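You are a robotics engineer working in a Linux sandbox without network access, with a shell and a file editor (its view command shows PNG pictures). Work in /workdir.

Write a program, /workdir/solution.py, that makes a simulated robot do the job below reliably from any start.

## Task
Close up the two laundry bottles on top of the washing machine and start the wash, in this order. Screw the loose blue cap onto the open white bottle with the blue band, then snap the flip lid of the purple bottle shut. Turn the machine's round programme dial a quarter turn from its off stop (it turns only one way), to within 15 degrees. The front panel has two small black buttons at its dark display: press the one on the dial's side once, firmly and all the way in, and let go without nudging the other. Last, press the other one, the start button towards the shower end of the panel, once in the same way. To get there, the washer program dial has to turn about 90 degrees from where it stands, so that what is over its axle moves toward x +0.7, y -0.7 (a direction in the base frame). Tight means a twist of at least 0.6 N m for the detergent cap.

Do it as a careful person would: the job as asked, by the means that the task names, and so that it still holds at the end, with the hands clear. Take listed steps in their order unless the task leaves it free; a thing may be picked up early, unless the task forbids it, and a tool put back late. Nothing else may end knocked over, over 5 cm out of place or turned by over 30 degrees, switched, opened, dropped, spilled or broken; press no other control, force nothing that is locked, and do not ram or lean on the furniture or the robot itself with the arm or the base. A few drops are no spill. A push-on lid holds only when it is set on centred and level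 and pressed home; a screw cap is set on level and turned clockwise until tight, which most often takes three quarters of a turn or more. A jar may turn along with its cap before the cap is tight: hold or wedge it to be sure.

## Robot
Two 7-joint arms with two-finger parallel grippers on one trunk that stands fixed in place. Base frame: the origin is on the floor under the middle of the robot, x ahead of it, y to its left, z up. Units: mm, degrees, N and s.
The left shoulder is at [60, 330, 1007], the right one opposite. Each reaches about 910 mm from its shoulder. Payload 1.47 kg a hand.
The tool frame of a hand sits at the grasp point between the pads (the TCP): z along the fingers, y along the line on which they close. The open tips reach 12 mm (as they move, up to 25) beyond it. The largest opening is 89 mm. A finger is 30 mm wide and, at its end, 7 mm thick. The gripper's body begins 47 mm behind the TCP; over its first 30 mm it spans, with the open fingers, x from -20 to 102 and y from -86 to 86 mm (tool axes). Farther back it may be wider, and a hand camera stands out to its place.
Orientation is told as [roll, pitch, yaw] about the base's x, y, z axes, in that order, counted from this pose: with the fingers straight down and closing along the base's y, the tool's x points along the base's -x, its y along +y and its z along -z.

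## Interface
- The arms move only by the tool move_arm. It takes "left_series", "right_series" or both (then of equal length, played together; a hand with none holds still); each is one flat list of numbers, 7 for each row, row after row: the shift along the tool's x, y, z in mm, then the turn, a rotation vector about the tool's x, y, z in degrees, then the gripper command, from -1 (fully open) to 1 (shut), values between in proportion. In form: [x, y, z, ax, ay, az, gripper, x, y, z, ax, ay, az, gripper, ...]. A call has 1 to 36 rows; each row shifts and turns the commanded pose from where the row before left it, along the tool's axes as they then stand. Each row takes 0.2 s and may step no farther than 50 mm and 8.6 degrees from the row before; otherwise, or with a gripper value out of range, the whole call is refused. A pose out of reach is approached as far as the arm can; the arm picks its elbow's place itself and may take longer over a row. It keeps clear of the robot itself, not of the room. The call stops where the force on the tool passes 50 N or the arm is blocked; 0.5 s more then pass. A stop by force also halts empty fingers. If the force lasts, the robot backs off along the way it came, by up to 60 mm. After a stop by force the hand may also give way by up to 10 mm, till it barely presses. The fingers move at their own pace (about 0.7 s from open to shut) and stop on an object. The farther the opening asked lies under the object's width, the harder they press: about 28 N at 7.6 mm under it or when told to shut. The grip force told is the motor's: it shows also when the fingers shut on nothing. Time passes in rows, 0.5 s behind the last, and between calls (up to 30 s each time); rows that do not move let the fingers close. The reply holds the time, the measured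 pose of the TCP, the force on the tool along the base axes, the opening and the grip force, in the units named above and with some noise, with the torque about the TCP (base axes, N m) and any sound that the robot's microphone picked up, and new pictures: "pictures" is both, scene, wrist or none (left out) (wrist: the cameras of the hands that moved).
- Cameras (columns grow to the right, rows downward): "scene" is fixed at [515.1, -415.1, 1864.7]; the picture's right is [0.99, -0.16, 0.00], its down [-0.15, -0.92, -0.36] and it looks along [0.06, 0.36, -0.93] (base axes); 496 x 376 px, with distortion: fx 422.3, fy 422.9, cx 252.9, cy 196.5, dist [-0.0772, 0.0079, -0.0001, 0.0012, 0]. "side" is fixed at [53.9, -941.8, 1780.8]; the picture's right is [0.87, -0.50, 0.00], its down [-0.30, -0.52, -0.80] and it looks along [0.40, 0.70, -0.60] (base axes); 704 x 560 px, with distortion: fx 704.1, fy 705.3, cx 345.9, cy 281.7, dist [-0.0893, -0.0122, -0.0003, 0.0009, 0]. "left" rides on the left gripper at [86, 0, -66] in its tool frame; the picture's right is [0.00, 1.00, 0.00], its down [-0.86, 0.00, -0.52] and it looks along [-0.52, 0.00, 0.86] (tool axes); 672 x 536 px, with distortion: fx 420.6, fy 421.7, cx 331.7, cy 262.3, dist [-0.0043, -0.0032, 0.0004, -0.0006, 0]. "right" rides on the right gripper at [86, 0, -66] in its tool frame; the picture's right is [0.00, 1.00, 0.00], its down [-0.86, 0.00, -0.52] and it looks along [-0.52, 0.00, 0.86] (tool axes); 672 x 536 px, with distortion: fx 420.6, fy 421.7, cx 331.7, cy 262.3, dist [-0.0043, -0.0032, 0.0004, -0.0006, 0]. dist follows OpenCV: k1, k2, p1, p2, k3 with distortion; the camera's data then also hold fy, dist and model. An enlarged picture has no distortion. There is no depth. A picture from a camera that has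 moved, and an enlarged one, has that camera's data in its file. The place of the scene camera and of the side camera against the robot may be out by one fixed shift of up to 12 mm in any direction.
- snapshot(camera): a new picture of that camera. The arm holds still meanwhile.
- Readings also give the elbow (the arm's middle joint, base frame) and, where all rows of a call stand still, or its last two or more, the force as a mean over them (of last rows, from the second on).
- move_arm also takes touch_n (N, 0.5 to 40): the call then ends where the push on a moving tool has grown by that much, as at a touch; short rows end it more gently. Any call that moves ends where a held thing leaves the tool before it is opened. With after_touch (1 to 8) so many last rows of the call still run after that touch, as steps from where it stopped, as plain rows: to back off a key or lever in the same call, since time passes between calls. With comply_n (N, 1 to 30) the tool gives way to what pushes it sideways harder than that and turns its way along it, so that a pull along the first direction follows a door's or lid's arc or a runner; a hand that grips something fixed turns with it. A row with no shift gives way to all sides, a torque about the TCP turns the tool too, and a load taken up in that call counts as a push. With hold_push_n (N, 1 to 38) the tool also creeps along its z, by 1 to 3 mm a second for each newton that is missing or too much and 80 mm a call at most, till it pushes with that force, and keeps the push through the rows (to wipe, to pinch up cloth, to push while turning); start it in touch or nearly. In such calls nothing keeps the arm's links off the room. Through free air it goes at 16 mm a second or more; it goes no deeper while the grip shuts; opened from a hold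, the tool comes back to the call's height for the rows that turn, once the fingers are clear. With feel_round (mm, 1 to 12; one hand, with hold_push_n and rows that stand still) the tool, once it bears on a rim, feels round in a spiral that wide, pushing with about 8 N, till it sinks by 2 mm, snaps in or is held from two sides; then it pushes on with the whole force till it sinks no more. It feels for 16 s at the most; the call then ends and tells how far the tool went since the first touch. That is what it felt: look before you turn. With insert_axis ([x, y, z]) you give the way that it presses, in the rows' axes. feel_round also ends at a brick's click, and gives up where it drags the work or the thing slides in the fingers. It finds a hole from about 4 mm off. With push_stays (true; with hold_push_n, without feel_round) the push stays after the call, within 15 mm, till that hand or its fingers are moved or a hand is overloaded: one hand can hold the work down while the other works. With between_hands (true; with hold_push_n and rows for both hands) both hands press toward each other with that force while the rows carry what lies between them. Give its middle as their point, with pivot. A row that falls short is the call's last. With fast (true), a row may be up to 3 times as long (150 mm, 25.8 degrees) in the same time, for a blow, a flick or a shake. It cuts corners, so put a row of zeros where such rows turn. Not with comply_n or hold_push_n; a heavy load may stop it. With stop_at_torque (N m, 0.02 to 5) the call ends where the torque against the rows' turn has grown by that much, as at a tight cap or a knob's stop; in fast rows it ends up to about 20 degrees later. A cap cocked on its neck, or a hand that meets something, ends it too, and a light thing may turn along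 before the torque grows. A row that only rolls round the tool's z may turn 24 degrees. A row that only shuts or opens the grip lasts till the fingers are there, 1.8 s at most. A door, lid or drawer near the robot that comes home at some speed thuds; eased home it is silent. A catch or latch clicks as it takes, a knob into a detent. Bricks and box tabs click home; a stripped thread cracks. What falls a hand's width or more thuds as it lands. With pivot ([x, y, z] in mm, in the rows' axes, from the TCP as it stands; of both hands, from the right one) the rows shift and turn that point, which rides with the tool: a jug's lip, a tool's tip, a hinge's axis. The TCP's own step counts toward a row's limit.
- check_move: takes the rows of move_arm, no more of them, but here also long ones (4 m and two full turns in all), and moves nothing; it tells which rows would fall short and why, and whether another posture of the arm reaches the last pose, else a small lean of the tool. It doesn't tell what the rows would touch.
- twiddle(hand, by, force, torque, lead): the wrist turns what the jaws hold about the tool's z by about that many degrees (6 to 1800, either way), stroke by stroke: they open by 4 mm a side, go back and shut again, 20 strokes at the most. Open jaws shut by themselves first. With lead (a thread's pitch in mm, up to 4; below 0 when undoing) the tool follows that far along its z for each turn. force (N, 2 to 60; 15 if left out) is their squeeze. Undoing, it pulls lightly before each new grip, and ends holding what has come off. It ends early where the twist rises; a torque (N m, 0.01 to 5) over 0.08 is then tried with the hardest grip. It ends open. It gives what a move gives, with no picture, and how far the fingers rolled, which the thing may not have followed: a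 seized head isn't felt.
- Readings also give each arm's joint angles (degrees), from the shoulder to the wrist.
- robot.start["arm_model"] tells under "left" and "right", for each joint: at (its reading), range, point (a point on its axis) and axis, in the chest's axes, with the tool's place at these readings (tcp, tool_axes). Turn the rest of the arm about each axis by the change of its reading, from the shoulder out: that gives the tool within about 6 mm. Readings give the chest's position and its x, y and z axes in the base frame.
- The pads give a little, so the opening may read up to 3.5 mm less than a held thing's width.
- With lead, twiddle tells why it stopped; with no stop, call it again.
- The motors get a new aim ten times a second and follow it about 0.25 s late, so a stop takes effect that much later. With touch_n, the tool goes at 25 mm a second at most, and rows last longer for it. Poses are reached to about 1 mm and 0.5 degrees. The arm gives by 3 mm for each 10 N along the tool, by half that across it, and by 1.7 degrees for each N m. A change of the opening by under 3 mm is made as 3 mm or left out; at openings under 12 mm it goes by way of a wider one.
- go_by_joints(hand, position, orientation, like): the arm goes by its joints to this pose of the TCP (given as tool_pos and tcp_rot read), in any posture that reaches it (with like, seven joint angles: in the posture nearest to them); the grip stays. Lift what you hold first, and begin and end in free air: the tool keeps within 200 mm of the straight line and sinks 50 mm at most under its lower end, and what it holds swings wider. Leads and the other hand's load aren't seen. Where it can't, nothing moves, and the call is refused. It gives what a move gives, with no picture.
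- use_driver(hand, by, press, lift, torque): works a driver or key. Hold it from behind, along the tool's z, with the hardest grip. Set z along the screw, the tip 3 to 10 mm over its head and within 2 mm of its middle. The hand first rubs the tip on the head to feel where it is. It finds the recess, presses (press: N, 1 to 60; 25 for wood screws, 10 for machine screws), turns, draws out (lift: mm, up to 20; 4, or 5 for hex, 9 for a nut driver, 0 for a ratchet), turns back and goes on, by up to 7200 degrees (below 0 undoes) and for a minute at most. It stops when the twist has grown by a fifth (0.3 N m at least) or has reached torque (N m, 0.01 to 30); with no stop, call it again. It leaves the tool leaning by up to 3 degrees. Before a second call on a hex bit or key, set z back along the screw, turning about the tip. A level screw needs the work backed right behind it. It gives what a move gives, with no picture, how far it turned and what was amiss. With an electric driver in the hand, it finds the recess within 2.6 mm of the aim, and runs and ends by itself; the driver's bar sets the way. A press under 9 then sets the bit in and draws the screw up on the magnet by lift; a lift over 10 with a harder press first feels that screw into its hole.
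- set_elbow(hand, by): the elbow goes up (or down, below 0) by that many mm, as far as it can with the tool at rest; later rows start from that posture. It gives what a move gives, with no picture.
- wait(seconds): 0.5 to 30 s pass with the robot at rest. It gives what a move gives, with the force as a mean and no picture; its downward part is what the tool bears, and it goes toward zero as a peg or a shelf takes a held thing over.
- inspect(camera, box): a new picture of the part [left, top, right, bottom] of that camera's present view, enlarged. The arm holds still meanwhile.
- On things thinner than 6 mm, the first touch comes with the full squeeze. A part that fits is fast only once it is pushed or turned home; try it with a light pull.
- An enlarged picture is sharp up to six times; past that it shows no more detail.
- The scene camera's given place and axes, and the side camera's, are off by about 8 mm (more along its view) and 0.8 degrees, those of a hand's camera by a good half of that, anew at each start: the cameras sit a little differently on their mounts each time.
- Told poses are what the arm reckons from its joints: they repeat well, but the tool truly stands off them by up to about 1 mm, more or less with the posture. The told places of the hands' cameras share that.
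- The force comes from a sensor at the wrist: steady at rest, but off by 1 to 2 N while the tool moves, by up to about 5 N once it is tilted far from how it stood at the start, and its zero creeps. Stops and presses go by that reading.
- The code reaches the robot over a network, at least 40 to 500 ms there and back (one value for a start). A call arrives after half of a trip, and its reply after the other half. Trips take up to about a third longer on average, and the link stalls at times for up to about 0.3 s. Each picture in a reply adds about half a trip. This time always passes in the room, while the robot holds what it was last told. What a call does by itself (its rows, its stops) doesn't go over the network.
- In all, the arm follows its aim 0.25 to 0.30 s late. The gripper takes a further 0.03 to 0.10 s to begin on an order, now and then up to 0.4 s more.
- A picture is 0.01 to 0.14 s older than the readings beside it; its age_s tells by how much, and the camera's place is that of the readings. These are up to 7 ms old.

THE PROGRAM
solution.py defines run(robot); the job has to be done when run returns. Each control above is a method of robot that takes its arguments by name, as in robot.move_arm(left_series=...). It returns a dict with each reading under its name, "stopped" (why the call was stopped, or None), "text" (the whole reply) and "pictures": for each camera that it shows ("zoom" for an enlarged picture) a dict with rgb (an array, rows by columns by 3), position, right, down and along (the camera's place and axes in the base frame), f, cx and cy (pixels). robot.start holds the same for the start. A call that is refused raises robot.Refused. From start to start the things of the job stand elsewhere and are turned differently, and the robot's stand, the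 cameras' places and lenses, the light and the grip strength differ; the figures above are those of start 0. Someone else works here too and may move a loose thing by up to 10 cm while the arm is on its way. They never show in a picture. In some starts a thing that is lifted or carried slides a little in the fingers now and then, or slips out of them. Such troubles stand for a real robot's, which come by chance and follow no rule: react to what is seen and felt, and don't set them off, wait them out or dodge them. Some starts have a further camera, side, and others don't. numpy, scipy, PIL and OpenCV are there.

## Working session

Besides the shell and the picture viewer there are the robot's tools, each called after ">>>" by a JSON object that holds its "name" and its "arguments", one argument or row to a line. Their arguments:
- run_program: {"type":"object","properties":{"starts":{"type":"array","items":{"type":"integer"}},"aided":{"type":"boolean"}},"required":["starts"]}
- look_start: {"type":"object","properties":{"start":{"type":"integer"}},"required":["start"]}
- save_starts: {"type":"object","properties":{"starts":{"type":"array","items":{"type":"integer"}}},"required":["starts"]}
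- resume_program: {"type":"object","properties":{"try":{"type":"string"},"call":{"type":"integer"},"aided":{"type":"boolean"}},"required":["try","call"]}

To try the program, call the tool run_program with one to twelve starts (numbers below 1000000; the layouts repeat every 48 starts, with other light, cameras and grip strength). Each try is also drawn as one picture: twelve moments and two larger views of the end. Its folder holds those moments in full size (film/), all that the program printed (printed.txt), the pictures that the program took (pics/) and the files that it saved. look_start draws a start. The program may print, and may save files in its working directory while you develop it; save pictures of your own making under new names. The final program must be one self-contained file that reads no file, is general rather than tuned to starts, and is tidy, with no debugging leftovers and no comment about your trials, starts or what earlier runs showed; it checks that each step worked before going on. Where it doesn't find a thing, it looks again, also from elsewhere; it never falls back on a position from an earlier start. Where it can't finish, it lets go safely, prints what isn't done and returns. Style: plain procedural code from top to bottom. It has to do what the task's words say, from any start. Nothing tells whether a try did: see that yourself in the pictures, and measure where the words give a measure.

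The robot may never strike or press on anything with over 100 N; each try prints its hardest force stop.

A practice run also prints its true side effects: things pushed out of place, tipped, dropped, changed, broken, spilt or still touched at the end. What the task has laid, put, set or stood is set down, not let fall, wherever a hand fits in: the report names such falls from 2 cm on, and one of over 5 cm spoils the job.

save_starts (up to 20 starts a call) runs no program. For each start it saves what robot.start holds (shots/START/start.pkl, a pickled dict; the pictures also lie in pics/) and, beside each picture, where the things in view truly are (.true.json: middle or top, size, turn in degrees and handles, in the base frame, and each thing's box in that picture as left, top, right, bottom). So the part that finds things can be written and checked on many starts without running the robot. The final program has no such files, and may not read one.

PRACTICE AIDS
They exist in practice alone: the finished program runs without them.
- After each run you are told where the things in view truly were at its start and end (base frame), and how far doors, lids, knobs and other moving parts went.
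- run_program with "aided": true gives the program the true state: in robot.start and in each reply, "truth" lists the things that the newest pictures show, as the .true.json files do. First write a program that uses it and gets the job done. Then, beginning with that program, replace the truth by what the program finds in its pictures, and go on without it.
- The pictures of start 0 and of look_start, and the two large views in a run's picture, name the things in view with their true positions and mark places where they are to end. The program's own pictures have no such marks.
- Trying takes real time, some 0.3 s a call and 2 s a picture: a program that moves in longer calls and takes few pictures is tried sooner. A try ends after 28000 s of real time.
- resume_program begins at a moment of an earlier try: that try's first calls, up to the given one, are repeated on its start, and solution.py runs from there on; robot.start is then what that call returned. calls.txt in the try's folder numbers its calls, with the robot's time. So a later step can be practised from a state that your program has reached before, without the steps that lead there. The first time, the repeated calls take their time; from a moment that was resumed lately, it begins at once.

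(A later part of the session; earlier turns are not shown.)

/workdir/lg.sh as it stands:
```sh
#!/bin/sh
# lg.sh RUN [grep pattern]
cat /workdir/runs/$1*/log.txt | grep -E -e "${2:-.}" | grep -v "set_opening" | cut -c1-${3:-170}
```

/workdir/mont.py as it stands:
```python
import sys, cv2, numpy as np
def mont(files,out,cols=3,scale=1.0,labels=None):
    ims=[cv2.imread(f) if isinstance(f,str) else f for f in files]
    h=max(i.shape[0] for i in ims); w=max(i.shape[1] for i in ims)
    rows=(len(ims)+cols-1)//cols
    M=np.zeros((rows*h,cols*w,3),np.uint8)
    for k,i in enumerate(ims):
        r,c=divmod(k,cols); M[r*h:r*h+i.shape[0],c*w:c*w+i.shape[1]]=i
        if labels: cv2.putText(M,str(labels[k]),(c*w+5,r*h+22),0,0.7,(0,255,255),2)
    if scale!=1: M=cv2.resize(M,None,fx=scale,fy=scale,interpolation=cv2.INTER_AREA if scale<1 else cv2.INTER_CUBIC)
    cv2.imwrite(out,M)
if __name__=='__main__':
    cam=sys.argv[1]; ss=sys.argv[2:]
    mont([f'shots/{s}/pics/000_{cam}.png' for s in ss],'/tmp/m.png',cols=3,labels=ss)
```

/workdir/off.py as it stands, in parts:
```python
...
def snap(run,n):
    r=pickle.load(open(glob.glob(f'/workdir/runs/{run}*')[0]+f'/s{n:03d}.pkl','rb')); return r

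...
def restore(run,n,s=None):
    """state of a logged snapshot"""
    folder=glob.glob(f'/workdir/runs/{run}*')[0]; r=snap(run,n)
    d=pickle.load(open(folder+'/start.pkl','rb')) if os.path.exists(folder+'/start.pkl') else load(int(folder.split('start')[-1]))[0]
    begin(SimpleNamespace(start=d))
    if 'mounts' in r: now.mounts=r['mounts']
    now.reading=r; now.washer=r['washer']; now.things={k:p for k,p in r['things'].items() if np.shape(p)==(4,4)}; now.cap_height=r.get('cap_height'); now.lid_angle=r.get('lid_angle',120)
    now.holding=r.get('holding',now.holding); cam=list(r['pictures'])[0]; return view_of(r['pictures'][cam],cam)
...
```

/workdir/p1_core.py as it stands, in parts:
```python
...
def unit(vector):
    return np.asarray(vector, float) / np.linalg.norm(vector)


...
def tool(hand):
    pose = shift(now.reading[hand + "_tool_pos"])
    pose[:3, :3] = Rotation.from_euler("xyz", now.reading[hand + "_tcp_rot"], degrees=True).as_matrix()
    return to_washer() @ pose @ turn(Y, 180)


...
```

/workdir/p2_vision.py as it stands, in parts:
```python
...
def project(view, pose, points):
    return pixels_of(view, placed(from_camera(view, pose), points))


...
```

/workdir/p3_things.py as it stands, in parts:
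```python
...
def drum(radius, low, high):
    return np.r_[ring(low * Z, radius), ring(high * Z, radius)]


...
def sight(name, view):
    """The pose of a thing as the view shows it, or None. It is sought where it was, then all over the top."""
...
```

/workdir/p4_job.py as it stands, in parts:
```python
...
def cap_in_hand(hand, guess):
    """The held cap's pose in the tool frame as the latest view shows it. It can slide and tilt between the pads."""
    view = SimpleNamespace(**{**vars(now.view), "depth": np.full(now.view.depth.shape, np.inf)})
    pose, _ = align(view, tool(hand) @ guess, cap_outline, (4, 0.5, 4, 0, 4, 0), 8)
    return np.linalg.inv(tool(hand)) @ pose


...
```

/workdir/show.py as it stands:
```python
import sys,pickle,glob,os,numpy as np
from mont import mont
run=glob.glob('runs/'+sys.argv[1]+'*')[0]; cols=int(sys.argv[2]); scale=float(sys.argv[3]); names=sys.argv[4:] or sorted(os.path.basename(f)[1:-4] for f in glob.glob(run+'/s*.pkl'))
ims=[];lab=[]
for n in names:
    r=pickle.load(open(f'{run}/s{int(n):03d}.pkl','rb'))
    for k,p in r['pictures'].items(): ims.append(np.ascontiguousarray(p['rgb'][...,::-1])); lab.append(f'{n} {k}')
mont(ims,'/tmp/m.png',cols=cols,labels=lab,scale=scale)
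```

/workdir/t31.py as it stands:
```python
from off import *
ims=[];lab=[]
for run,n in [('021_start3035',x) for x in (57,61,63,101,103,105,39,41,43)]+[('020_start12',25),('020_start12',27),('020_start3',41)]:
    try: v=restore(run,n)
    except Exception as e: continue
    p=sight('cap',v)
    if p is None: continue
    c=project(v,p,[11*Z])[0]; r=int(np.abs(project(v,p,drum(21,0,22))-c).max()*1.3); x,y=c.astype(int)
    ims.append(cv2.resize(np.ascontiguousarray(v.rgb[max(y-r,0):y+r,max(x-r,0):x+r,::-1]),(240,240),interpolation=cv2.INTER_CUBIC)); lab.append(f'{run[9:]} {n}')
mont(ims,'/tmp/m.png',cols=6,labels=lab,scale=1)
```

```bash
cd /workdir && ./lg.sh 021_start3035 . 190 | grep -v "see#.*purple" | head -150; cat solution.py | tail -40; cat runs/022_start3035/printed.txt | tail -40
```

```text
#1 t7 go_to/go_to  r p[ -39.5 -216.8 1332.5] F[-0.3 -0.1 -0.8] Tz-0.08 w88.8  
   go right True head10 dip29 gap96 res51 score43 calls1 cpu0.1
   see#2 bottle 0.75 [-252.8  133.6  850. ] yaw0.0 err[ 3.  -0.5]
   see#2 cap 1.00 [-46.4  97.3 850. ] yaw0.0 err[2.4 1.6]
washer err [ 1.8 -0.   0. ] 0.24 {'left': np.float64(0.87), 'right': np.float64(0.9)}
#3 t12 go_to/go_to  l p[-66.3 121.9 986.3] F[-0.4 -0.2 -0.5] Tz0.01 w88.8  
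   go left True head140 dip75 gap28 res44 score33 calls1 cpu0.1
   see#4 bottle 0.80 [-254.2  135.4  850. ] yaw0.0 err[1.6 1.3]
   see#4 cap 0.87 [-48.2  97.2 850. ] yaw0.0 err[0.6 1.5]
#5 t15 pick_cap/approach  l p[-58.  107.8 924.4] F[0.  0.  0.1] Tz0.00 w88.8  
   see#6 cap 1.00 [-48.4  97.2 850. ] yaw0.0 err[0.4 1.5]
#8 t19 pick_cap/take {'touch_n': 6} l p[-50.   99.2 880.4] F[ 0.1 -0.2  0. ] Tz0.00 w64.0  
in hand 0.90 [ 0.9 -0.4 -1.5] tilt -1.0
#11 t23 set_cap_on/pick_cap  l p[-50.2  99.5 940.2] F[-0.2 -0.1 -0.6] Tz-0.01 w42.8  
   TRUE cap[-49.  97. 921.][-135.0, 0]
#12 t26 go_to/go_to  l p[-254.1  163.4 1176.4] F[-0.4 -0.3 -0.1] Tz0.00 w42.8  
   TRUE cap[-254.  160. 1157.][-175.0, 0]
   go left True head-180 dip75 gap20 res38 score38 calls1 cpu0.1
   see#13 bottle 1.00 [-255.   134.7  850. ] yaw0.0 err[0.9 0.6]
#14 t27 set_cap_on/approach  l p[-255.2  160.5 1158. ] F[-0.4  0.1  0. ] Tz0.01 w42.8  
   TRUE cap[-255.  157. 1138.][-175.0, 0]
   see#15 bottle 1.00 [-255.3  134.4  850. ] yaw0.0 err[0.5 0.4]
in hand 0.93 [-0.9  0.6  0.4] tilt 2.0
#16 t30 attempt/set_cap_on  l p[-254.1  136.4 1080.8] F[-0.1  0.   0. ] Tz0.00 w42.8  
   TRUE cap[-254.  134. 1061.][-175.0, 2]
#17 t32 attempt/set_cap_on {'touch_n': 3} l p[-254.1  136.9 1071. ] F[-0.1  0.   0.2] Tz0.01 w42.8  STOP stopped in row 7 (left hand): the force on the tool changed by as much as was asked; 
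   TRUE cap[-254.  135. 1051.][-175.0, 2]
#18 t33 attempt/set_cap_on  l p[-251.7  136.9 1080.2] F[-0.1  0.  -0.2] Tz0.00 w42.8  
   TRUE cap[-252.  134. 1060.][-175.0, 2]
#19 t35 attempt/set_cap_on {'touch_n': 3} l p[-252.   137.3 1071.5] F[-0.4  0.1  0.3] Tz0.00 w42.8  STOP stopped in row 7 (left hand): the force on the tool changed by as much as was asked; 
   TRUE cap[-252.  135. 1052.][-175.0, 2]
#20 t36 attempt/set_cap_on  l p[-253.6  139.3 1079.3] F[-0.1  0.1 -0.2] Tz0.00 w42.8  
   TRUE cap[-254.  136. 1060.][-175.0, 2]
#21 t38 attempt/set_cap_on {'touch_n': 3} l p[-253.2  138.5 1071.4] F[-0.4 -0.1  0.1] Tz0.01 w42.8  STOP stopped in row 7 (left hand): the force on the tool changed by as much as was asked; 
   TRUE cap[-254.  136. 1052.][-175.0, 2]
#22 t39 attempt/set_cap_on  l p[-256.2  139.8 1080.2] F[-0.1  0.  -0.1] Tz0.00 w42.8  
   TRUE cap[-257.  138. 1060.][-175.0, 2]
#23 t41 attempt/set_cap_on {'touch_n': 3} l p[-255.7  139.3 1071.5] F[-0.3  0.1  0.3] Tz0.00 w42.8  STOP stopped in row 7 (left hand): the force on the tool changed by as much as was asked; 
   TRUE cap[-256.  137. 1052.][-175.0, 2]
#24 t42 attempt/set_cap_on  l p[-257.9  136.7 1080.3] F[-0.3  0.1 -0.1] Tz0.01 w42.8  
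   TRUE cap[-257.  134. 1061.][-175.0, 2]
#25 t44 attempt/set_cap_on {'touch_n': 3} l p[-257.5  136.8 1070.9] F[-0.4  0.1  0.4] Tz0.01 w42.8  STOP stopped in row 8 (left hand): the force on the tool changed by as much as was asked; 
   TRUE cap[-257.  134. 1051.][-175.0, 2]
#26 t45 attempt/set_cap_on  l p[-255.8  135.  1079.9] F[-0.4  0.1 -0.5] Tz0.01 w42.8  
   TRUE cap[-256.  133. 1060.][-175.0, 1]
#27 t47 attempt/set_cap_on {'touch_n': 3} l p[-256.   134.7 1070.2] F[-0.2  0.1  0.2] Tz0.01 w42.8  STOP stopped in row 8 (left hand): the force on the tool changed by as much as was asked; 
   TRUE cap[-256.  133. 1051.][-175.0, 1]
#28 t48 attempt/set_cap_on  l p[-253.9  134.2 1080.6] F[-0.2  0.1  0.2] Tz0.00 w42.8  
   TRUE cap[-254.  132. 1061.][-175.0, 2]
#29 t50 attempt/set_cap_on {'touch_n': 3} l p[-253.8  134.5 1070.4] F[-0.3  0.   0.2] Tz0.01 w42.8  STOP stopped in row 8 (left hand): the force on the tool changed by as much as was asked; 
   TRUE cap[-254.  132. 1051.][-175.0, 2]
#30 t52 attempt/set_cap_on  l p[-254.5  161.  1156.9] F[-0.3 -0.1 -0.4] Tz0.01 w42.8  
   TRUE cap[-254.  158. 1137.][-175.0, 1]
Trouble: the cap does not go onto the neck
#32 t56 go_to/go_to  l p[-67.  121.9 987. ] F[-0.1 -0.1 -0.4] Tz0.00 w42.4  
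   TRUE cap[-66. 120. 968.][-144.0, 0]
   go left True head140 dip75 gap39 res44 score44 calls1 cpu0.0
#33 t62 attempt/let_go {'touch_n': 3} l p[-50.4  99.6 880.6] F[-0.1  0.1  0.3] Tz0.00 w42.4  STOP stopped in row 23 (left hand): the force on the tool changed by as much as was asked; the 
   TRUE cap[-49.  97. 861.][-144.0, 0]
#35 t64 let_go/release  l p[-66.  116.5 966.8] F[-0.4 -0.6 -0.7] Tz0.00 w88.8  
#38 t68 go_to/go_to  r p[ -39.1 -217.3 1332.2] F[-0.1 -0.3 -0.7] Tz-0.05 w88.8  
   go right True head10 dip29 gap96 res58 score47 calls1 cpu0.0
   see#39 cap 1.00 [-46.5  98.5 850. ] yaw0.0 err[2.3 1.4]
#40 t70 go_to/go_to  l p[-66.8 123.2 987.6] F[-0.1 -0.1  0. ] Tz0.00 w88.8  
   go left True head140 dip75 gap28 res44 score36 calls1 cpu0.0
   see#41 bottle 0.85 [-254.2  135.1  850. ] yaw0.0 err[1.7 1. ]
   see#41 cap 0.88 [-48.3  97.8 850. ] yaw0.0 err[0.5 0.7]
#42 t72 pick_cap/approach  l p[-57.4 109.5 923.9] F[ 0.   0.1 -0.2] Tz-0.01 w88.8  
   see#43 cap 1.00 [-48.7  97.9 850. ] yaw0.0 err[0.1 0.8]
#45 t77 pick_cap/take {'touch_n': 6} l p[-50.3 100.  880.7] F[ 0.   0.1 -0.1] Tz-0.01 w64.0  
in hand 0.75 [ 0.3 -0.2 -1.5] tilt -0.5
#48 t80 set_cap_on/pick_cap  l p[-50.2 100.5 941.5] F[-0.1  0.1 -0.2] Tz-0.01 w42.0  
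   TRUE cap[-48.  98. 922.][-144.0, 0]
#49 t82 go_to/go_to  l p[-158.3  134.2 1065.3] F[ 0.3 -0.3 -0.3] Tz-0.01 w0.0 thud STOP stopped in row 6 (left hand): the held thing left the tool; the commanded pose is now the 
   TRUE cap[-115.  170.  864.][13.0, 171]
   go left False head180 dip75 gap20 res39 score38 calls1 cpu0.1
#50 t85 go_to/go_to  r p[ -98.  -417.  1270.2] F[ 0.1  0.3 -0.3] Tz0.01 w88.8  
   TRUE cap[-144.  162.  861.][102.0, 180]
   go right True head0 dip90 gap91 res54 score44 calls1 cpu0.0
   go left False head180 dip75 gap20 res39 score38 calls0 cpu0.0
   go left False head180 dip75 gap20 res40 score38 calls0 cpu0.0
   go left False head180 dip75 gap20 res39 score38 calls0 cpu0.0
   go left False head180 dip75 gap20 res39 score38 calls0 cpu0.0
   go left False head180 dip75 gap20 res40 score38 calls0 cpu0.1
   go left False head180 dip75 gap20 res40 score38 calls0 cpu0.0
Trouble: the arms find no clear way there
#53 t89 let_go/release  l p[-158.2  134.1 1065.2] F[-0.1 -0.1 -0.2] Tz0.00 w88.8  
#56 t94 go_to/go_to  r p[ -40.1 -216.5 1331.6] F[ 0.1 -0.3 -1. ] Tz-0.03 w88.8  
   go right True head10 dip29 gap96 res59 score44 calls1 cpu0.0
   see#57 cap 1.00 [-141.4  163.2  850. ] yaw0.0 err[2.6 1.4]
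   go left True head-160 dip90 gap17 res53 score37 calls3 cpu0.1
   see#61 bottle 0.97 [-255.   134.9  850. ] yaw0.0 err[0.8 0.8]
   see#61 cap 1.00 [-143.3  161.9  850. ] yaw0.0 err[0.7 0. ]
#62 t103 pick_cap/approach  l p[-142.9  161.2  922.9] F[ 0.1  0.2 -0.2] Tz0.00 w88.8  
   see#63 bottle 0.90 [-254.6  134.8  850. ] yaw0.0 err[1.2 0.8]
   see#63 cap 1.00 [-143.1  162.3  850. ] yaw0.0 err[0.9 0.4]
#65 t107 pick_cap/take {'touch_n': 6} l p[-143.4  163.6  877.2] F[ 0.3  0.1 -0.1] Tz0.00 w64.0  
in hand 0.88 [ 1.6 -0.5 -1.5] tilt -1.7
#68 t111 set_cap_on/pick_cap  l p[-143.2  162.4  937.3] F[-0.6  0.1 -0.4] Tz-0.01 w42.0  
   TRUE cap[-144.  160.  921.][102.0, 180]
   go left True head102 dip90 gap16 res38 score34 calls4 cpu0.1
   TRUE cap[-256.  134. 1161.][92.0, 180]
   see#73 bottle 1.00 [-254.8  134.1  850. ] yaw0.0 err[1. 0.]
#74 t118 set_cap_on/approach  l p[-255.   133.9 1157.1] F[0.2 0.1 0.1] Tz0.00 w42.0  
   TRUE cap[-256.  133. 1141.][92.0, 180]
   see#75 bottle 1.00 [-255.4  134.1  850. ] yaw0.0 err[0.4 0.1]
in hand 0.78 [-0.3  0.4 -1.2] tilt 0.2
#76 t121 attempt/set_cap_on  l p[-255.   134.8 1077.7] F[ 0.2  0.1 -0.1] Tz0.01 w42.0  
   TRUE cap[-255.  133. 1061.][92.0, 180]
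#77 t123 attempt/set_cap_on {'touch_n': 3} l p[-254.8  135.5 1067.4] F[ 0.3 -0.   0.3] Tz0.01 w42.0  STOP stopped in row 8 (left hand): the force on the tool changed by as much as was asked;
   TRUE cap[-255.  135. 1051.][92.0, 180]
#78 t124 attempt/set_cap_on  l p[-252.1  133.7 1078.4] F[ 0.2  0.1 -0.3] Tz0.00 w42.0  
   TRUE cap[-253.  133. 1062.][92.0, 180]
#79 t126 attempt/set_cap_on {'touch_n': 3} l p[-253.1  134.8 1067.5] F[0.3 0.1 0.7] Tz0.01 w42.0  STOP stopped in row 8 (left hand): the force on the tool changed by as much as was asked; th
   TRUE cap[-254.  133. 1051.][92.0, 180]
#80 t127 attempt/set_cap_on  l p[-253.1  136.6 1078.4] F[ 0.3 -0.1 -0.3] Tz0.00 w42.0  
   TRUE cap[-253.  135. 1062.][92.0, 180]
#81 t129 attempt/set_cap_on {'touch_n': 3} l p[-253.1  137.1 1067.4] F[ 0.1 -0.   0.3] Tz0.01 w42.0  STOP stopped in row 8 (left hand): the force on the tool changed by as much as was asked;
   TRUE cap[-253.  135. 1051.][92.0, 180]
#82 t130 attempt/set_cap_on  l p[-256.7  137.  1078.4] F[ 0.4 -0.1 -0.3] Tz0.00 w42.0  
   TRUE cap[-257.  135. 1062.][92.0, 180]
#83 t133 attempt/set_cap_on {'touch_n': 3} l p[-256.2  136.9 1067.3] F[ 0.1 -0.   0.2] Tz0.01 w42.0  STOP stopped in row 9 (left hand): the force on the tool changed by as much as was asked;
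   TRUE cap[-257.  135. 1051.][92.0, 180]
#84 t134 attempt/set_cap_on  l p[-257.3  134.  1078. ] F[ 0.3 -0.  -0.3] Tz0.00 w42.0  
   TRUE cap[-258.  133. 1062.][92.0, 179]
#85 t136 attempt/set_cap_on {'touch_n': 3} l p[-257.2  134.3 1067.3] F[ 0.1 -0.2  0.6] Tz0.01 w42.0  STOP stopped in row 9 (left hand): the force on the tool changed by as much as was asked;
   TRUE cap[-258.  133. 1051.][92.0, 180]
#86 t137 attempt/set_cap_on  l p[-256.1  132.4 1077.9] F[ 0.2  0.1 -0.3] Tz0.00 w42.0  
   TRUE cap[-256.  131. 1062.][92.0, 180]
#87 t140 attempt/set_cap_on {'touch_n': 3} l p[-256.1  132.9 1067.3] F[ 0.2 -0.1  0.3] Tz0.01 w42.0  STOP stopped in row 9 (left hand): the force on the tool changed by as much as was asked;
   TRUE cap[-257.  132. 1051.][92.0, 180]
#88 t141 attempt/set_cap_on  l p[-253.2  132.2 1078.2] F[ 0.1  0.1 -0.3] Tz0.00 w42.0  
   TRUE cap[-254.  131. 1062.][92.0, 180]
#89 t143 attempt/set_cap_on {'touch_n': 3} l p[-253.4  132.3 1067.2] F[ 0.1 -0.1  0.4] Tz0.00 w42.0  STOP stopped in row 8 (left hand): the force on the tool changed by as much as was asked;
   TRUE cap[-254.  131. 1051.][92.0, 180]
#90 t145 attempt/set_cap_on  l p[-255.8  133.6 1158.6] F[ 0.4  0.3 -0.4] Tz0.00 w42.0  
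   TRUE cap[-256.  133. 1142.][92.0, 180]
Trouble: the cap does not go onto the neck
   go left True head92 dip90 gap22 res53 score40 calls3 cpu0.1
#95 t155 attempt/let_go {'touch_n': 3} l p[-142.4  163.   877.3] F[0.1 0.1 0.6] Tz0.00 w42.0  STOP stopped in row 23 (left hand): the force on the tool changed by as much as was asked; the 
   TRUE cap[-143.  162.  861.][102.0, 180]
#97 t158 let_go/release  l p[-142.9  162.9  967.3] F[0.1 0.1 0. ] Tz0.00 w88.8  
#100 t162 go_to/go_to  r p[ -39.5 -217.6 1332.6] F[-0.5 -0.1 -0.8] Tz-0.11 w88.8  
   go right True head10 dip29 gap96 res58 score47 calls1 cpu0.0
   see#101 cap 0.95 [-140.5  162.6  850. ] yaw0.0 err[2.  0.7]
#102 t164 go_to/go_to  l p[-141.2  162.1  987.9] F[ 0.3 -0.   0. ] Tz0.00 w88.8  
   go left True head-160 dip90 gap18 res53 score38 calls1 cpu0.0
   see#103 bottle 0.97 [-254.9  134.8  850. ] yaw0.0 err[1.  0.8]
   see#103 cap 1.00 [-142.2  162.1  850. ] yaw0.0 err[0.4 0.3]
#104 t166 pick_cap/approach  l p[-142.5  162.8  923.5] F[0.3 0.3 0. ] Tz0.00 w88.8  
import numpy as np
from scipy.spatial.transform import Rotation as R
np.set_printoptions(precision=1, suppress=True)
S={}
def rot(r,h='left'): return R.from_euler('xyz',r[h+'_tcp_rot'],degrees=True).as_matrix()@np.diag([-1,1,-1.])
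def show(tag,r,h='left'):
    S['r']=r; t=''
    for x in r.get('truth') or []:
        if x['name'] in('detergent cap','detergent bottle'): t+=f" {x['name'][10:]}{np.array(x['centre'])} y{x.get('yaw')} t{x.get('tilt')}"
    print(tag,np.array(r[h+'_tool_pos']),'F',np.array(r[h+'_ft_force']),'T',r[h+'_ft_torque'],'w',r[h+'_grip_width'],t,r.get('heard',''),(r.get('stopped') or '')[:110])
    return r
def go(robot,tag,d,n=1,g=1,h='left',**o):
    v=rot(S['r'],h).T@np.array(d,float)/n
    return show(tag,robot.move_arm(**{h+'_series':[float(x) for _ in range(n) for x in (*v,0,0,0,g)]},**o),h)
def run(robot):
    show('start',robot.start)
    go(robot,'touch3',(0,0,-31),16,touch_n=3)
    for i in range(3): go(robot,'step',(0,0,-1),1)
    go(robot,'up',(0,0,12),2)
    go(robot,'touch8',(0,0,-31),16,touch_n=8)
    if S['r']['left_tool_pos'][2]>1062:
        ax=(rot(S['r']).T@[0,0,-1]).tolist()
        r=go(robot,'feel',(0,0,0),10,hold_push_n=6,feel_round=4,insert_axis=ax); print(r['text'][:700])
start [ 518.7  102.4 1080.9] F [-0.1  0.1  0. ] T [-0.01, -0.01, 0.0] w 42.8  bottle[516. 102. 945.] y-30.0 t0 cap[ 517.  101. 1061.] y-175.0 t2  
touch3 [ 519.5  102.9 1071. ] F [-0.1  0.1  0.3] T [-0.01, -0.01, 0.01] w 42.8  bottle[516. 102. 945.] y-31.0 t0 cap[ 518.  101. 1051.] y-175.0 t2  stopped in row 8 (left hand): the force on the tool changed by as much as was asked; the commanded pose now li
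step [ 519.5  102.9 1071. ] F [ 0.2 -0.1  2.3] T [0.0, 0.03, 0.01] w 42.8  bottle[516. 102. 945.] y-31.0 t0 cap[ 518.  101. 1051.] y-175.0 t2  
step [ 519.5  102.9 1071. ] F [-0.1  0.3  4.1] T [-0.01, 0.09, 0.01] w 42.8  bottle[516. 102. 945.] y-31.0 t0 cap[ 518.  101. 1051.] y-175.0 t2  
step [ 519.6  102.8 1071. ] F [-0.4  0.3  5.5] T [0.0, 0.12, 0.01] w 42.8  bottle[516. 102. 945.] y-31.0 t0 cap[ 518.  101. 1051.] y-175.0 t2  
up [ 519.4  102.9 1080.1] F [-0.2  0.2 -0.1] T [-0.03, -0.02, 0.0] w 42.8  bottle[516. 102. 945.] y-31.0 t0 cap[ 518.  101. 1061.] y-175.0 t2  
touch8 [ 519.2  102.1 1070.8] F [-0.1  0.1  0.2] T [-0.02, -0.03, 0.01] w 42.8  bottle[516. 102. 945.] y-31.0 t0 cap[ 517.  100. 1051.] y-175.0 t2  stopped in row 9 (left hand): the force on the tool changed by as much as was asked; the commanded pose now li
feel [ 519.2  102.1 1070.9] F [ 1.  -0.3  5.6] T [-0.01, 0.11, 0.01] w 42.8  bottle[516. 102. 945.] y-31.0 t0 cap[ 518.  100. 1051.] y-174.0 t2  
time: 55.5
left_tool_pos: [519.2, 102.1, 1070.9]
left_tcp_rot: [-0.4, 13.0, 46.0]
left_ft_force: [1.0, -0.3, 5.6]
left_mean force: [-0.53, 0.06, 5.75]
left_ft_torque: [-0.01, 0.11, 0.01]
left_grip_width: 42.8
left_gripper_force: 27.9
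left_joint angles: [8.3, 10.8, 14.1, 87.0, 9.6, 87.1, -112.5]
left_elbow: [161.9, 301.8, 1285.1]
right_tool_pos: [414.7, -292.9, 1332.8]
right_tcp_rot: [-0.1, 60.8, -144.9]
right_ft_force: [-0.3, 0.0, -0.9]
right_mean force: [-0.39, 0.18, -0.95]
right_ft_torque: [0.04, -0.11, -0.07]
right_grip_width: 88.8
right_gripper_force: 0.1
right_joint angles: [23.8, -52.0, -17.9, 123.3, 15.1, 52.8, -32.9]
right_elbow: [-116.8, -426.0, 1226.8]
left joints allow a turn abou
```

```bash
cd /workdir && export OMP_NUM_THREADS=1 OPENBLAS_NUM_THREADS=1 && python t31.py
```

```text
(no output)
```

View /tmp/m.png

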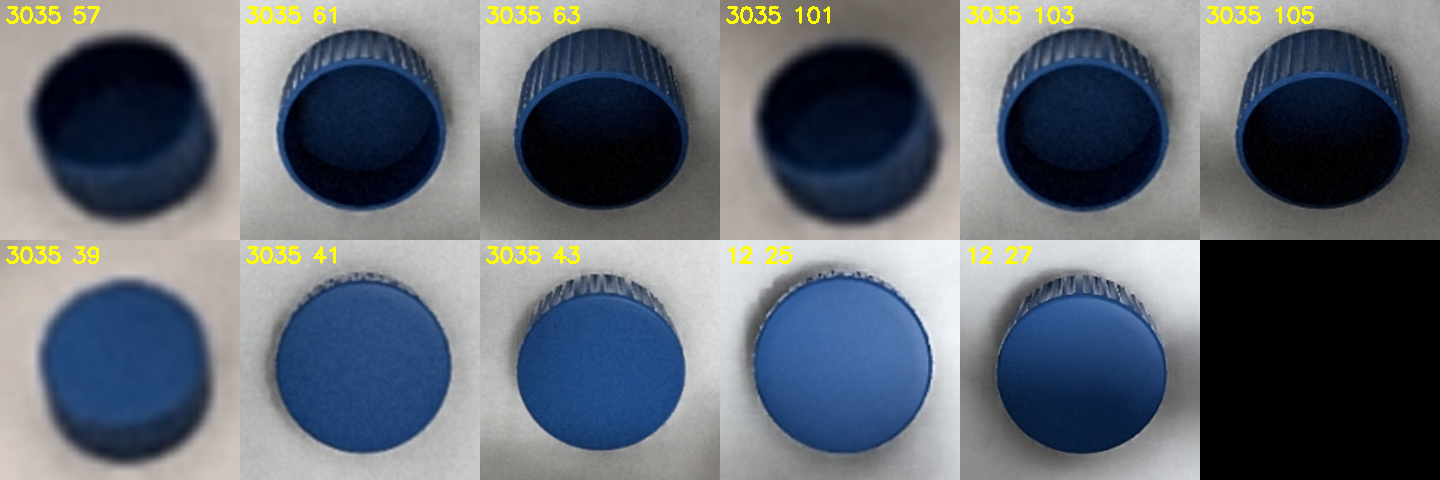

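```bash
cd /workdir && for d in runs/020* runs/021*; do echo -n "$(basename $d): "; grep -E "^in hand" $d/log.txt | sed 's/in hand//' | tr '\n' '|' | cut -c1-150; echo -n " ... "; grep -A1 -E "set_cap_on \{'touch_n" $d/log.txt | grep TRUE | head -1; done; ls runs/021_start3035; tail -20 runs/021_start3035/printed.txt
```

```text
020_start0:  0.78 [ 0.5 -0.3 -1.3] tilt -0.5| 0.90 [-0.3 -0.3  0.6] tilt 1.8|
 ...    TRUE cap[-223.   91. 1036.][-180.0, 0]
020_start1:  0.87 [ 0.6 -0.4 -0.6] tilt -0.9| 0.88 [ 0.8  0.1 -0.1] tilt -0.5|
 ...    TRUE bottle[-229.  131.  945.][-83.0, 1] cap[-227.  131. 1037.][-115.0, 1]
020_start12:  0.75 [ 0.9 -0.1 -0.9] tilt -0.6| 0.68 [ 0.6 -0.4 -0.5] tilt 0.0| 0.72 [ 0.8 -0.4 -1. ] tilt -0.7| 0.85 [-1.5  0.2  1.3] tilt 1.5|
 ...    TRUE bottle[-230.  179.  946.][-45.0, 1] cap[-229.  179. 1037.][-176.0, 1]
020_start2:  0.88 [ 0.7 -0.3 -2.4] tilt -1.9| 0.87 [ 0.1 -0.1 -0.9] tilt -0.5|
 ...    TRUE bottle[-239.  192.  945.][-170.0, 0] cap[-239.  193. 1036.][-104.0, 0]
020_start21:  0.80 [ 0.1 -0.2 -0.8] tilt -0.8| 0.92 [ 0.3 -0.  -0.1] tilt -0.2|
 ...    TRUE cap[-200.   57. 1036.][-80.0, 0]
020_start22:  0.85 [ 1.  -0.3 -1.6] tilt -2.8| 0.85 [-0.7  0.2  1.2] tilt -1.8|
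 ...    TRUE cap[-228.   69. 1036.][-160.0, 1]
020_start3:  0.80 [ 1.  -0.6 -0.4] tilt -2.4| 0.70 [ 1.1 -0.4  3.8] tilt -2.9|
 ...    TRUE bottle[-232.  202.  945.][108.0, 1] cap[-233.  201. 1037.][-125.0, 1]
020_start31:  0.80 [ 0.7 -0.4 -1.9] tilt -0.8| 0.85 [-0.4 -0.3 -0.4] tilt -0.1|
 ...    TRUE cap[-145.   85. 1036.][-70.0, 0]
020_start4:  0.75 [ 0.5 -0.3 -1.3] tilt -1.5| 0.87 [-0.4 -0.3 -0.6] tilt 0.3|
 ...    TRUE bottle[-228.  209.  946.][102.0, 2] cap[-229.  206. 1037.][-125.0, 2]
020_start40:  0.70 [ 1.4 -0.  -2.6] tilt -1.9| 0.83 [-1.   0.2  1.7] tilt -5.4| 0.73 [ 0.1 -0.  -0.2] tilt 2.1|
 ...    TRUE bottle[-158.   72.  945.][-71.0, 0] cap[-157.   72. 1037.][-130.0, 3]
020_start45:  0.77 [ 1.  -0.5 -1. ] tilt -2.6| 0.83 [-0.5 -0.1 -0.4] tilt 0.1|
 ...    TRUE cap[-230.  140. 1036.][-55.0, 0]
020_start7:  0.87 [ 0.4 -0.4 -1.3] tilt -0.0| 0.83 [ 0.3 -0.6 -1. ] tilt 0.1| 0.78 [-0.4  0.1 -0.8] tilt -1.9|
 ...    TRUE cap[-226.  136. 1036.][-74.0, 0]
021_start1001:  0.80 [ 0.7 -0.2 -1.4] tilt -1.5| 0.80 [-0.5 -0.2  0.5] tilt -0.9|
 ...    TRUE bottle[-228.  183.  945.][149.0, 1] cap[-228.  183. 1037.][-160.0, 1]
021_start2018:  0.80 [-0.1 -0.1  0.2] tilt -0.2| 0.82 [-1.  -0.1  0.9] tilt -1.1|
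 ...    TRUE cap[-250.  188. 1036.][-150.0, 0]
021_start3035:  0.90 [ 0.9 -0.4 -1.5] tilt -1.0| 0.93 [-0.9  0.6  0.4] tilt 2.0| 0.75 [ 0.3 -0.2 -1.5] tilt -0.5| 0.88 [ 1.6 -0.5 -1.5] tilt -1.7| 0.78 [-0.3  0.4 -1
 ...    TRUE cap[-254.  135. 1051.][-175.0, 2]
021_start4052:  0.87 [ 0.3  0.1 -2.8] tilt -0.0| 0.88 [ 0.2 -0.6  0.3] tilt 0.9|
 ...    TRUE bottle[-225.  146.  945.][-48.0, 0] cap[-226.  147. 1036.][-80.0, 0]
021_start5069:  0.88 [ 1.6 -0.2 -5.1] tilt -3.1| 0.95 [-0.7 -0.   1. ] tilt -0.4|
 ...    TRUE bottle[-169.   79.  945.][-114.0, 0] cap[-168.   78. 1036.][-130.0, 0]
021_start6086:  0.83 [ 0.9 -0.3 -0.4] tilt -0.2| 0.90 [ 0.2 -0.1 -1. ] tilt -0.9|
 ...    TRUE bottle[-249.  102.  945.][-65.0, 0] cap[-248.  102. 1036.][-129.0, 1]
021_start7103:  0.80 [-0.  -0.3 -1.1] tilt -0.8| 0.87 [ 0.  -0.3 -1. ] tilt -2.2|
 ...    TRUE cap[-233.  181. 1036.][-80.0, 1]
021_start8120:  0.77 [ 0.6 -0.5 -1.2] tilt -0.1| 0.82 [ 0.9  0.2 -0.1] tilt -2.8|
 ...    TRUE bottle[-236.  201.  945.][46.0, 1] cap[-236.  200. 1036.][-70.0, 0]
calls.txt
film
film.png
log.txt
pics
printed.txt
s002.pkl
s004.pkl
s006.pkl
s010.pkl
s013.pkl
s015.pkl
s039.pkl
s041.pkl
s043.pkl
s047.pkl
s057.pkl
s061.pkl
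s063.pkl
s067.pkl
s073.pkl
s075.pkl
s101.pkl
s103.pkl
s105.pkl
s109.pkl
s116.pkl
s118.pkl
solution.py
start.pkl
Trouble: the cap does not go onto the neck
Trouble: the arms find no clear way there
Trouble: the cap does not go onto the neck
Trouble: the cap does not go onto the neck
Not done: set the cap on; screw the cap tight; shut the flip lid; put the white bottle back; turn the dial; press the temperature button; press the start button
```

```bash
cd /workdir && export OMP_NUM_THREADS=1 OPENBLAS_NUM_THREADS=1 && cat > t32.py <<'E'
from off import *
import re
ims=[];lab=[]
for run in ['020_start40','020_start3','021_start5069','021_start3035','021_start8120','020_start22']:
    folder=glob.glob(f'runs/{run}')[0]
    fs=[int(f[-7:-4]) for f in sorted(glob.glob(folder+'/s[0-9]*.pkl'))]
    k=0
    for n in fs:
        r=snap(run,n)
        cam=list(r['pictures'])[0]
        if r.get('holding',{}).get(cam)=='cap' and k<3:
            k+=1
            ims.append(np.ascontiguousarray(r['pictures'][cam]['rgb'][230:480,190:480,::-1])); lab.append(f'{run[9:]} {n}')
mont(ims,'/tmp/m.png',cols=6,labels=lab,scale=1)
E
python t32.py
```

```text
(no output)
```

View /tmp/m.png

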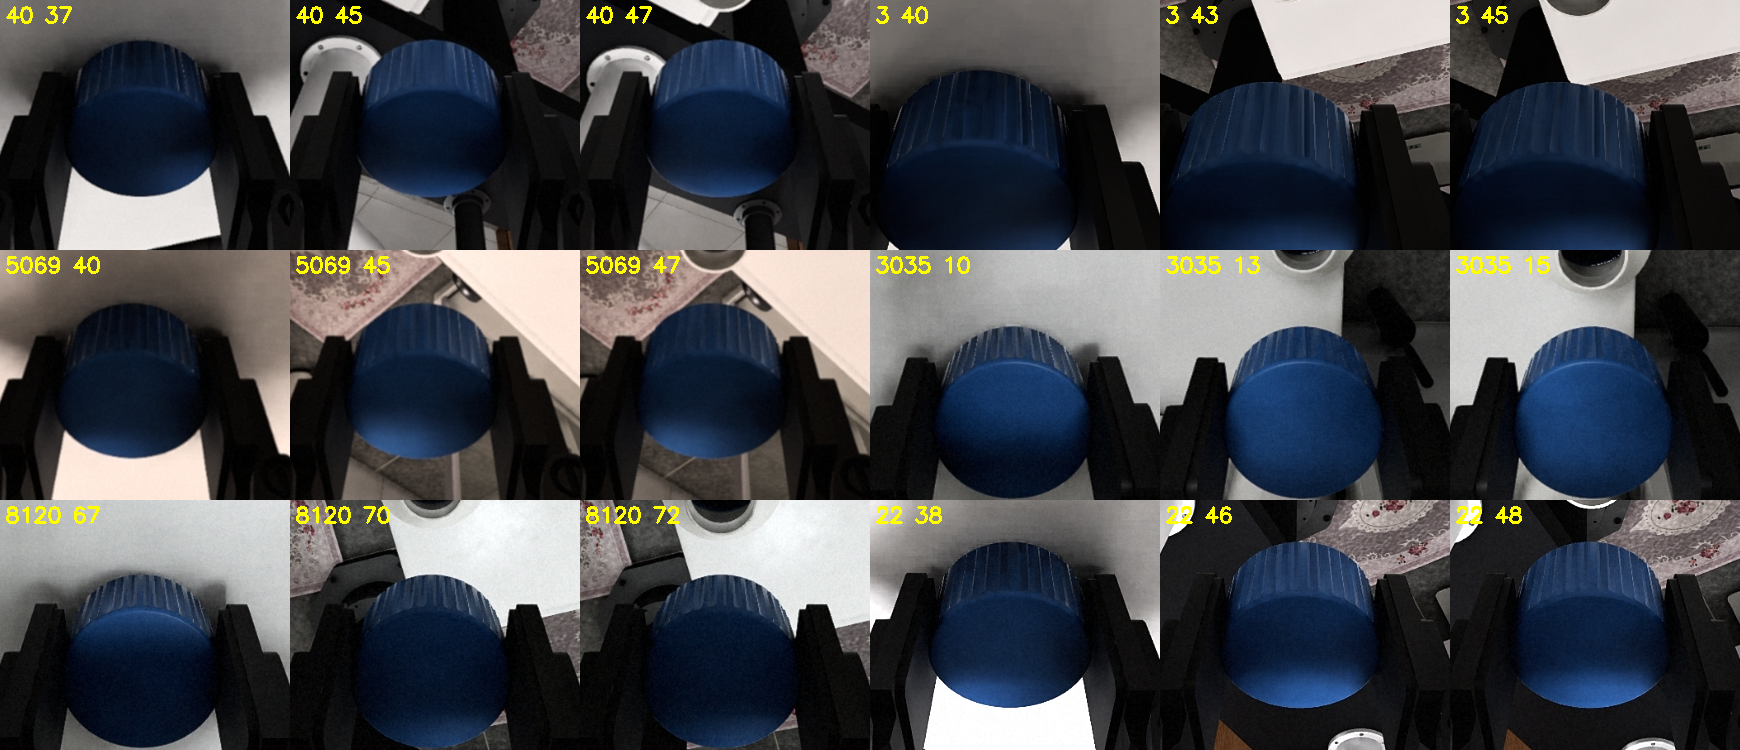

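```bash
cd /workdir && export OMP_NUM_THREADS=1 OPENBLAS_NUM_THREADS=1 && cat > t33.py <<'E'
from off import *
for folder in sorted(glob.glob('runs/02[01]_*')):
    run=folder[5:]
    fs=[int(f[-7:-4]) for f in sorted(glob.glob(folder+'/s[0-9]*.pkl'))]
    first=None; out=run+': '; last=None
    for n in fs:
        r=snap(run,n); cam=list(r['pictures'])[0]
        if 'cap' in r['things'] and np.shape(r['things']['cap'])==(4,4): last=n; first=None
        if r.get('holding',{}).get(cam)!='cap': continue
        if first is None:
            v=restore(run,last); cap=sight('cap',v)
            now.view=restore(run,n); T=tool(cam)
            y=unit(T[:3,1]*(1,1,0)); cap[:3,:3]=np.c_[np.cross(y,Z),y,Z]; g=np.linalg.inv(T)@cap; g[1,3]=0
            first=cap_in_hand(cam,g); continue
        now.view=restore(run,n); s=cap_in_hand(cam,first)
        rows=[project(now.view,tool(cam)@p,drum(CAP_RADIUS,0,CAP_HEIGHT))[:,1] for p in (first,s)]
        d=np.linalg.inv(first)@s
        out+=' | %.1f %.1f (%.1f %.1f t%.1f)'%(rows[1].min()-rows[0].min(),rows[1].max()-rows[0].max(),d[0,3],d[2,3],np.degrees(np.arcsin(d[0,2])))
    print(out)
E
python t33.py
```

```text
020_start0:  | 0.9 3.1 (-0.4 1.6 t0.9) | 0.5 0.8 (-0.3 0.6 t1.9)Traceback (most recent call last):
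  File "/workdir/t33.py", line 7, in <module>
    r=snap(run,n); cam=list(r['pictures'])[0]
  File "/workdir/off.py", line 38, in snap
    r=pickle.load(open(glob.glob(f'/workdir/runs/{run}*')[0]+f'/s{n:03d}.pkl','rb')); return r
                  ~~~~^^^^^^^^^^^^^^^^^^^^^^^^^^^^^^^^^^^^^^^^^^^^^^^^^^^^^^^^^^^^^
FileNotFoundError: [Errno 2] No such file or directory: '/workdir/runs/020_start12/s026.pkl'
```

```bash
cd /workdir && export OMP_NUM_THREADS=1 OPENBLAS_NUM_THREADS=1 && sed -i "s#glob.glob(f'/workdir/runs/{run}\*')\[0\]#sorted(glob.glob(f'/workdir/runs/{run}*'))[0]#g" off.py && sed -i "s#glob.glob('runs/'+sys.argv\[1\]+'\*')\[0\]#sorted(glob.glob('runs/'+sys.argv[1]+'*'))[0]#" show.py && cat > lg.sh <<'E'
#!/bin/sh
cat $(ls -d /workdir/runs/$1* | head -1)/log.txt | grep -E -e "${2:-.}" | grep -v "set_opening" | cut -c1-${3:-170}
E
python t33.py
```

```text
020_start0:  | 0.9 3.1 (-0.4 1.6 t0.9) | 0.5 0.8 (-0.3 0.6 t1.9)
020_start1:  | 2.8 1.9 (1.1 -0.2 t-0.2) | 1.9 1.6 (0.8 -0.1 t-0.4)
020_start12:  | 1.3 1.5 (0.0 0.5 t1.5) | 1.5 1.1 (0.4 -0.1 t1.2) | 0.4 0.4 (-0.4 0.5 t2.4) | 2.0 2.4 (0.3 0.5 t1.2) | 0.9 0.9 (0.3 -0.0 t-0.2) | 1.1 2.7 (-0.1 1.2 t0.4) | 0.9 1.0 (0.2 0.1 t0.4) | 0.9 1.3 (0.2 0.3 t0.2) | 1.1 2.6 (-0.1 1.1 t0.6) | 0.4 0.5 (0.5 -0.2 t-2.2) | -0.4 -0.5 (0.5 -0.3 t-3.8) | 0.4 0.5 (0.5 -0.2 t-2.7) | -0.8 -3.3 (0.5 -1.8 t-0.7) | 0.3 1.0 (0.3 0.3 t-2.5) | -0.3 -0.3 (0.3 -0.2 t-2.7) | 0.3 -0.7 (0.4 -0.7 t-0.4) | 0.4 0.6 (0.5 -0.0 t-2.7) | -0.0 1.6 (-0.1 0.9 t-2.2) | -0.5 -0.4 (-0.3 0.2 t0.6) | -1.8 -1.6 (-0.6 0.1 t-0.2) | 0.4 2.5 (-0.7 1.7 t1.9) | -2.4 -0.8 (-1.4 1.2 t1.7)
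020_start2:  | 1.9 3.7 (0.2 1.0 t-1.0) | -1.7 -2.4 (0.1 -0.9 t-0.5)
020_start21:  | -0.1 0.2 (-0.2 0.2 t0.1) | 0.5 0.4 (0.3 -0.1 t-0.2)
020_start22:  | -1.2 1.6 (-1.1 1.4 t-0.3) | -1.1 2.3 (-0.7 1.2 t-1.8)
020_start3:  | 10.7 20.1 (1.4 3.3 t-3.2) | 10.8 21.1 (1.2 3.7 t-3.1)
020_start31:  | 0.4 1.0 (0.0 0.3 t-0.1) | -2.3 -2.7 (-0.5 -0.3 t-0.2)
020_start4:  | -0.3 0.2 (-0.5 0.5 t0.4) | -2.3 -3.3 (-0.5 -0.5 t0.6)
020_start40:  | -2.5 2.8 (-0.9 1.6 t-4.3) | -3.1 2.9 (-1.1 1.8 t-5.0) | -2.4 3.1 (-1.4 2.1 t-3.3) | -1.9 2.6 (-0.4 1.1 t-4.8)
020_start45:  | -0.3 0.8 (-1.2 1.2 t1.2) | -2.3 -2.3 (-0.3 -0.6 t-0.5)
020_start7:  | 1.7 3.6 (0.3 1.1 t-1.5) | -0.3 0.8 (-0.1 0.5 t-1.5) | 5.3 7.8 (0.9 1.9 t0.4) | 0.6 1.9 (0.1 0.7 t-0.9) | 1.9 3.7 (0.7 0.9 t-3.3) | 0.4 0.9 (0.1 0.3 t-0.3) | 1.1 2.7 (0.2 0.9 t-1.6) | 0.6 2.3 (0.2 0.8 t-2.0) | 2.8 5.0 (0.4 1.4 t-0.6) | -1.2 -1.0 (-0.4 0.1 t-0.2) | -0.1 0.1 (0.1 -0.0 t-1.1) | -0.6 0.4 (-0.3 0.5 t-0.7) | -1.2 -1.1 (-0.3 -0.0 t-0.9) | -3.2 -4.0 (-0.4 -0.8 t-1.9)
021_start1001:  | -0.1 2.0 (0.7 -0.1 t-2.4) | -1.3 1.0 (-0.3 0.3 t-1.3)
021_start2018:  | -1.4 2.1 (-1.0 1.8 t-0.4) | -3.0 -0.8 (-1.1 0.9 t-0.9)
021_start3035:  | -0.1 0.5 (-0.6 0.8 t1.9) | -1.4 -1.4 (-0.9 0.4 t1.9) | -0.7 -0.1 (-0.6 0.4 t0.4) | -3.2 -4.7 (-0.3 -1.1 t0.3) | -1.1 -2.2 (-0.5 -0.2 t1.2) | -0.4 -0.9 (-0.7 0.3 t1.3)
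021_start4052:  | 0.2 0.2 (0.1 -0.0 t-0.3) | 1.6 1.7 (0.3 0.3 t0.6)
021_start5069:  | -0.8 1.7 (-1.3 1.7 t0.1) | -0.6 1.2 (-0.7 1.0 t-0.3)
021_start6086:  | 2.3 3.9 (0.1 1.1 t-0.4) | -2.1 -2.4 (0.2 -1.0 t-0.9)
021_start7103:  | 0.5 -0.4 (0.5 -0.6 t-0.9) | -2.1 -3.2 (0.0 -1.0 t-2.2)
021_start8120:  | 1.5 2.5 (0.1 0.7 t0.5) | 1.4 1.8 (0.8 -0.1 t-2.7)
```

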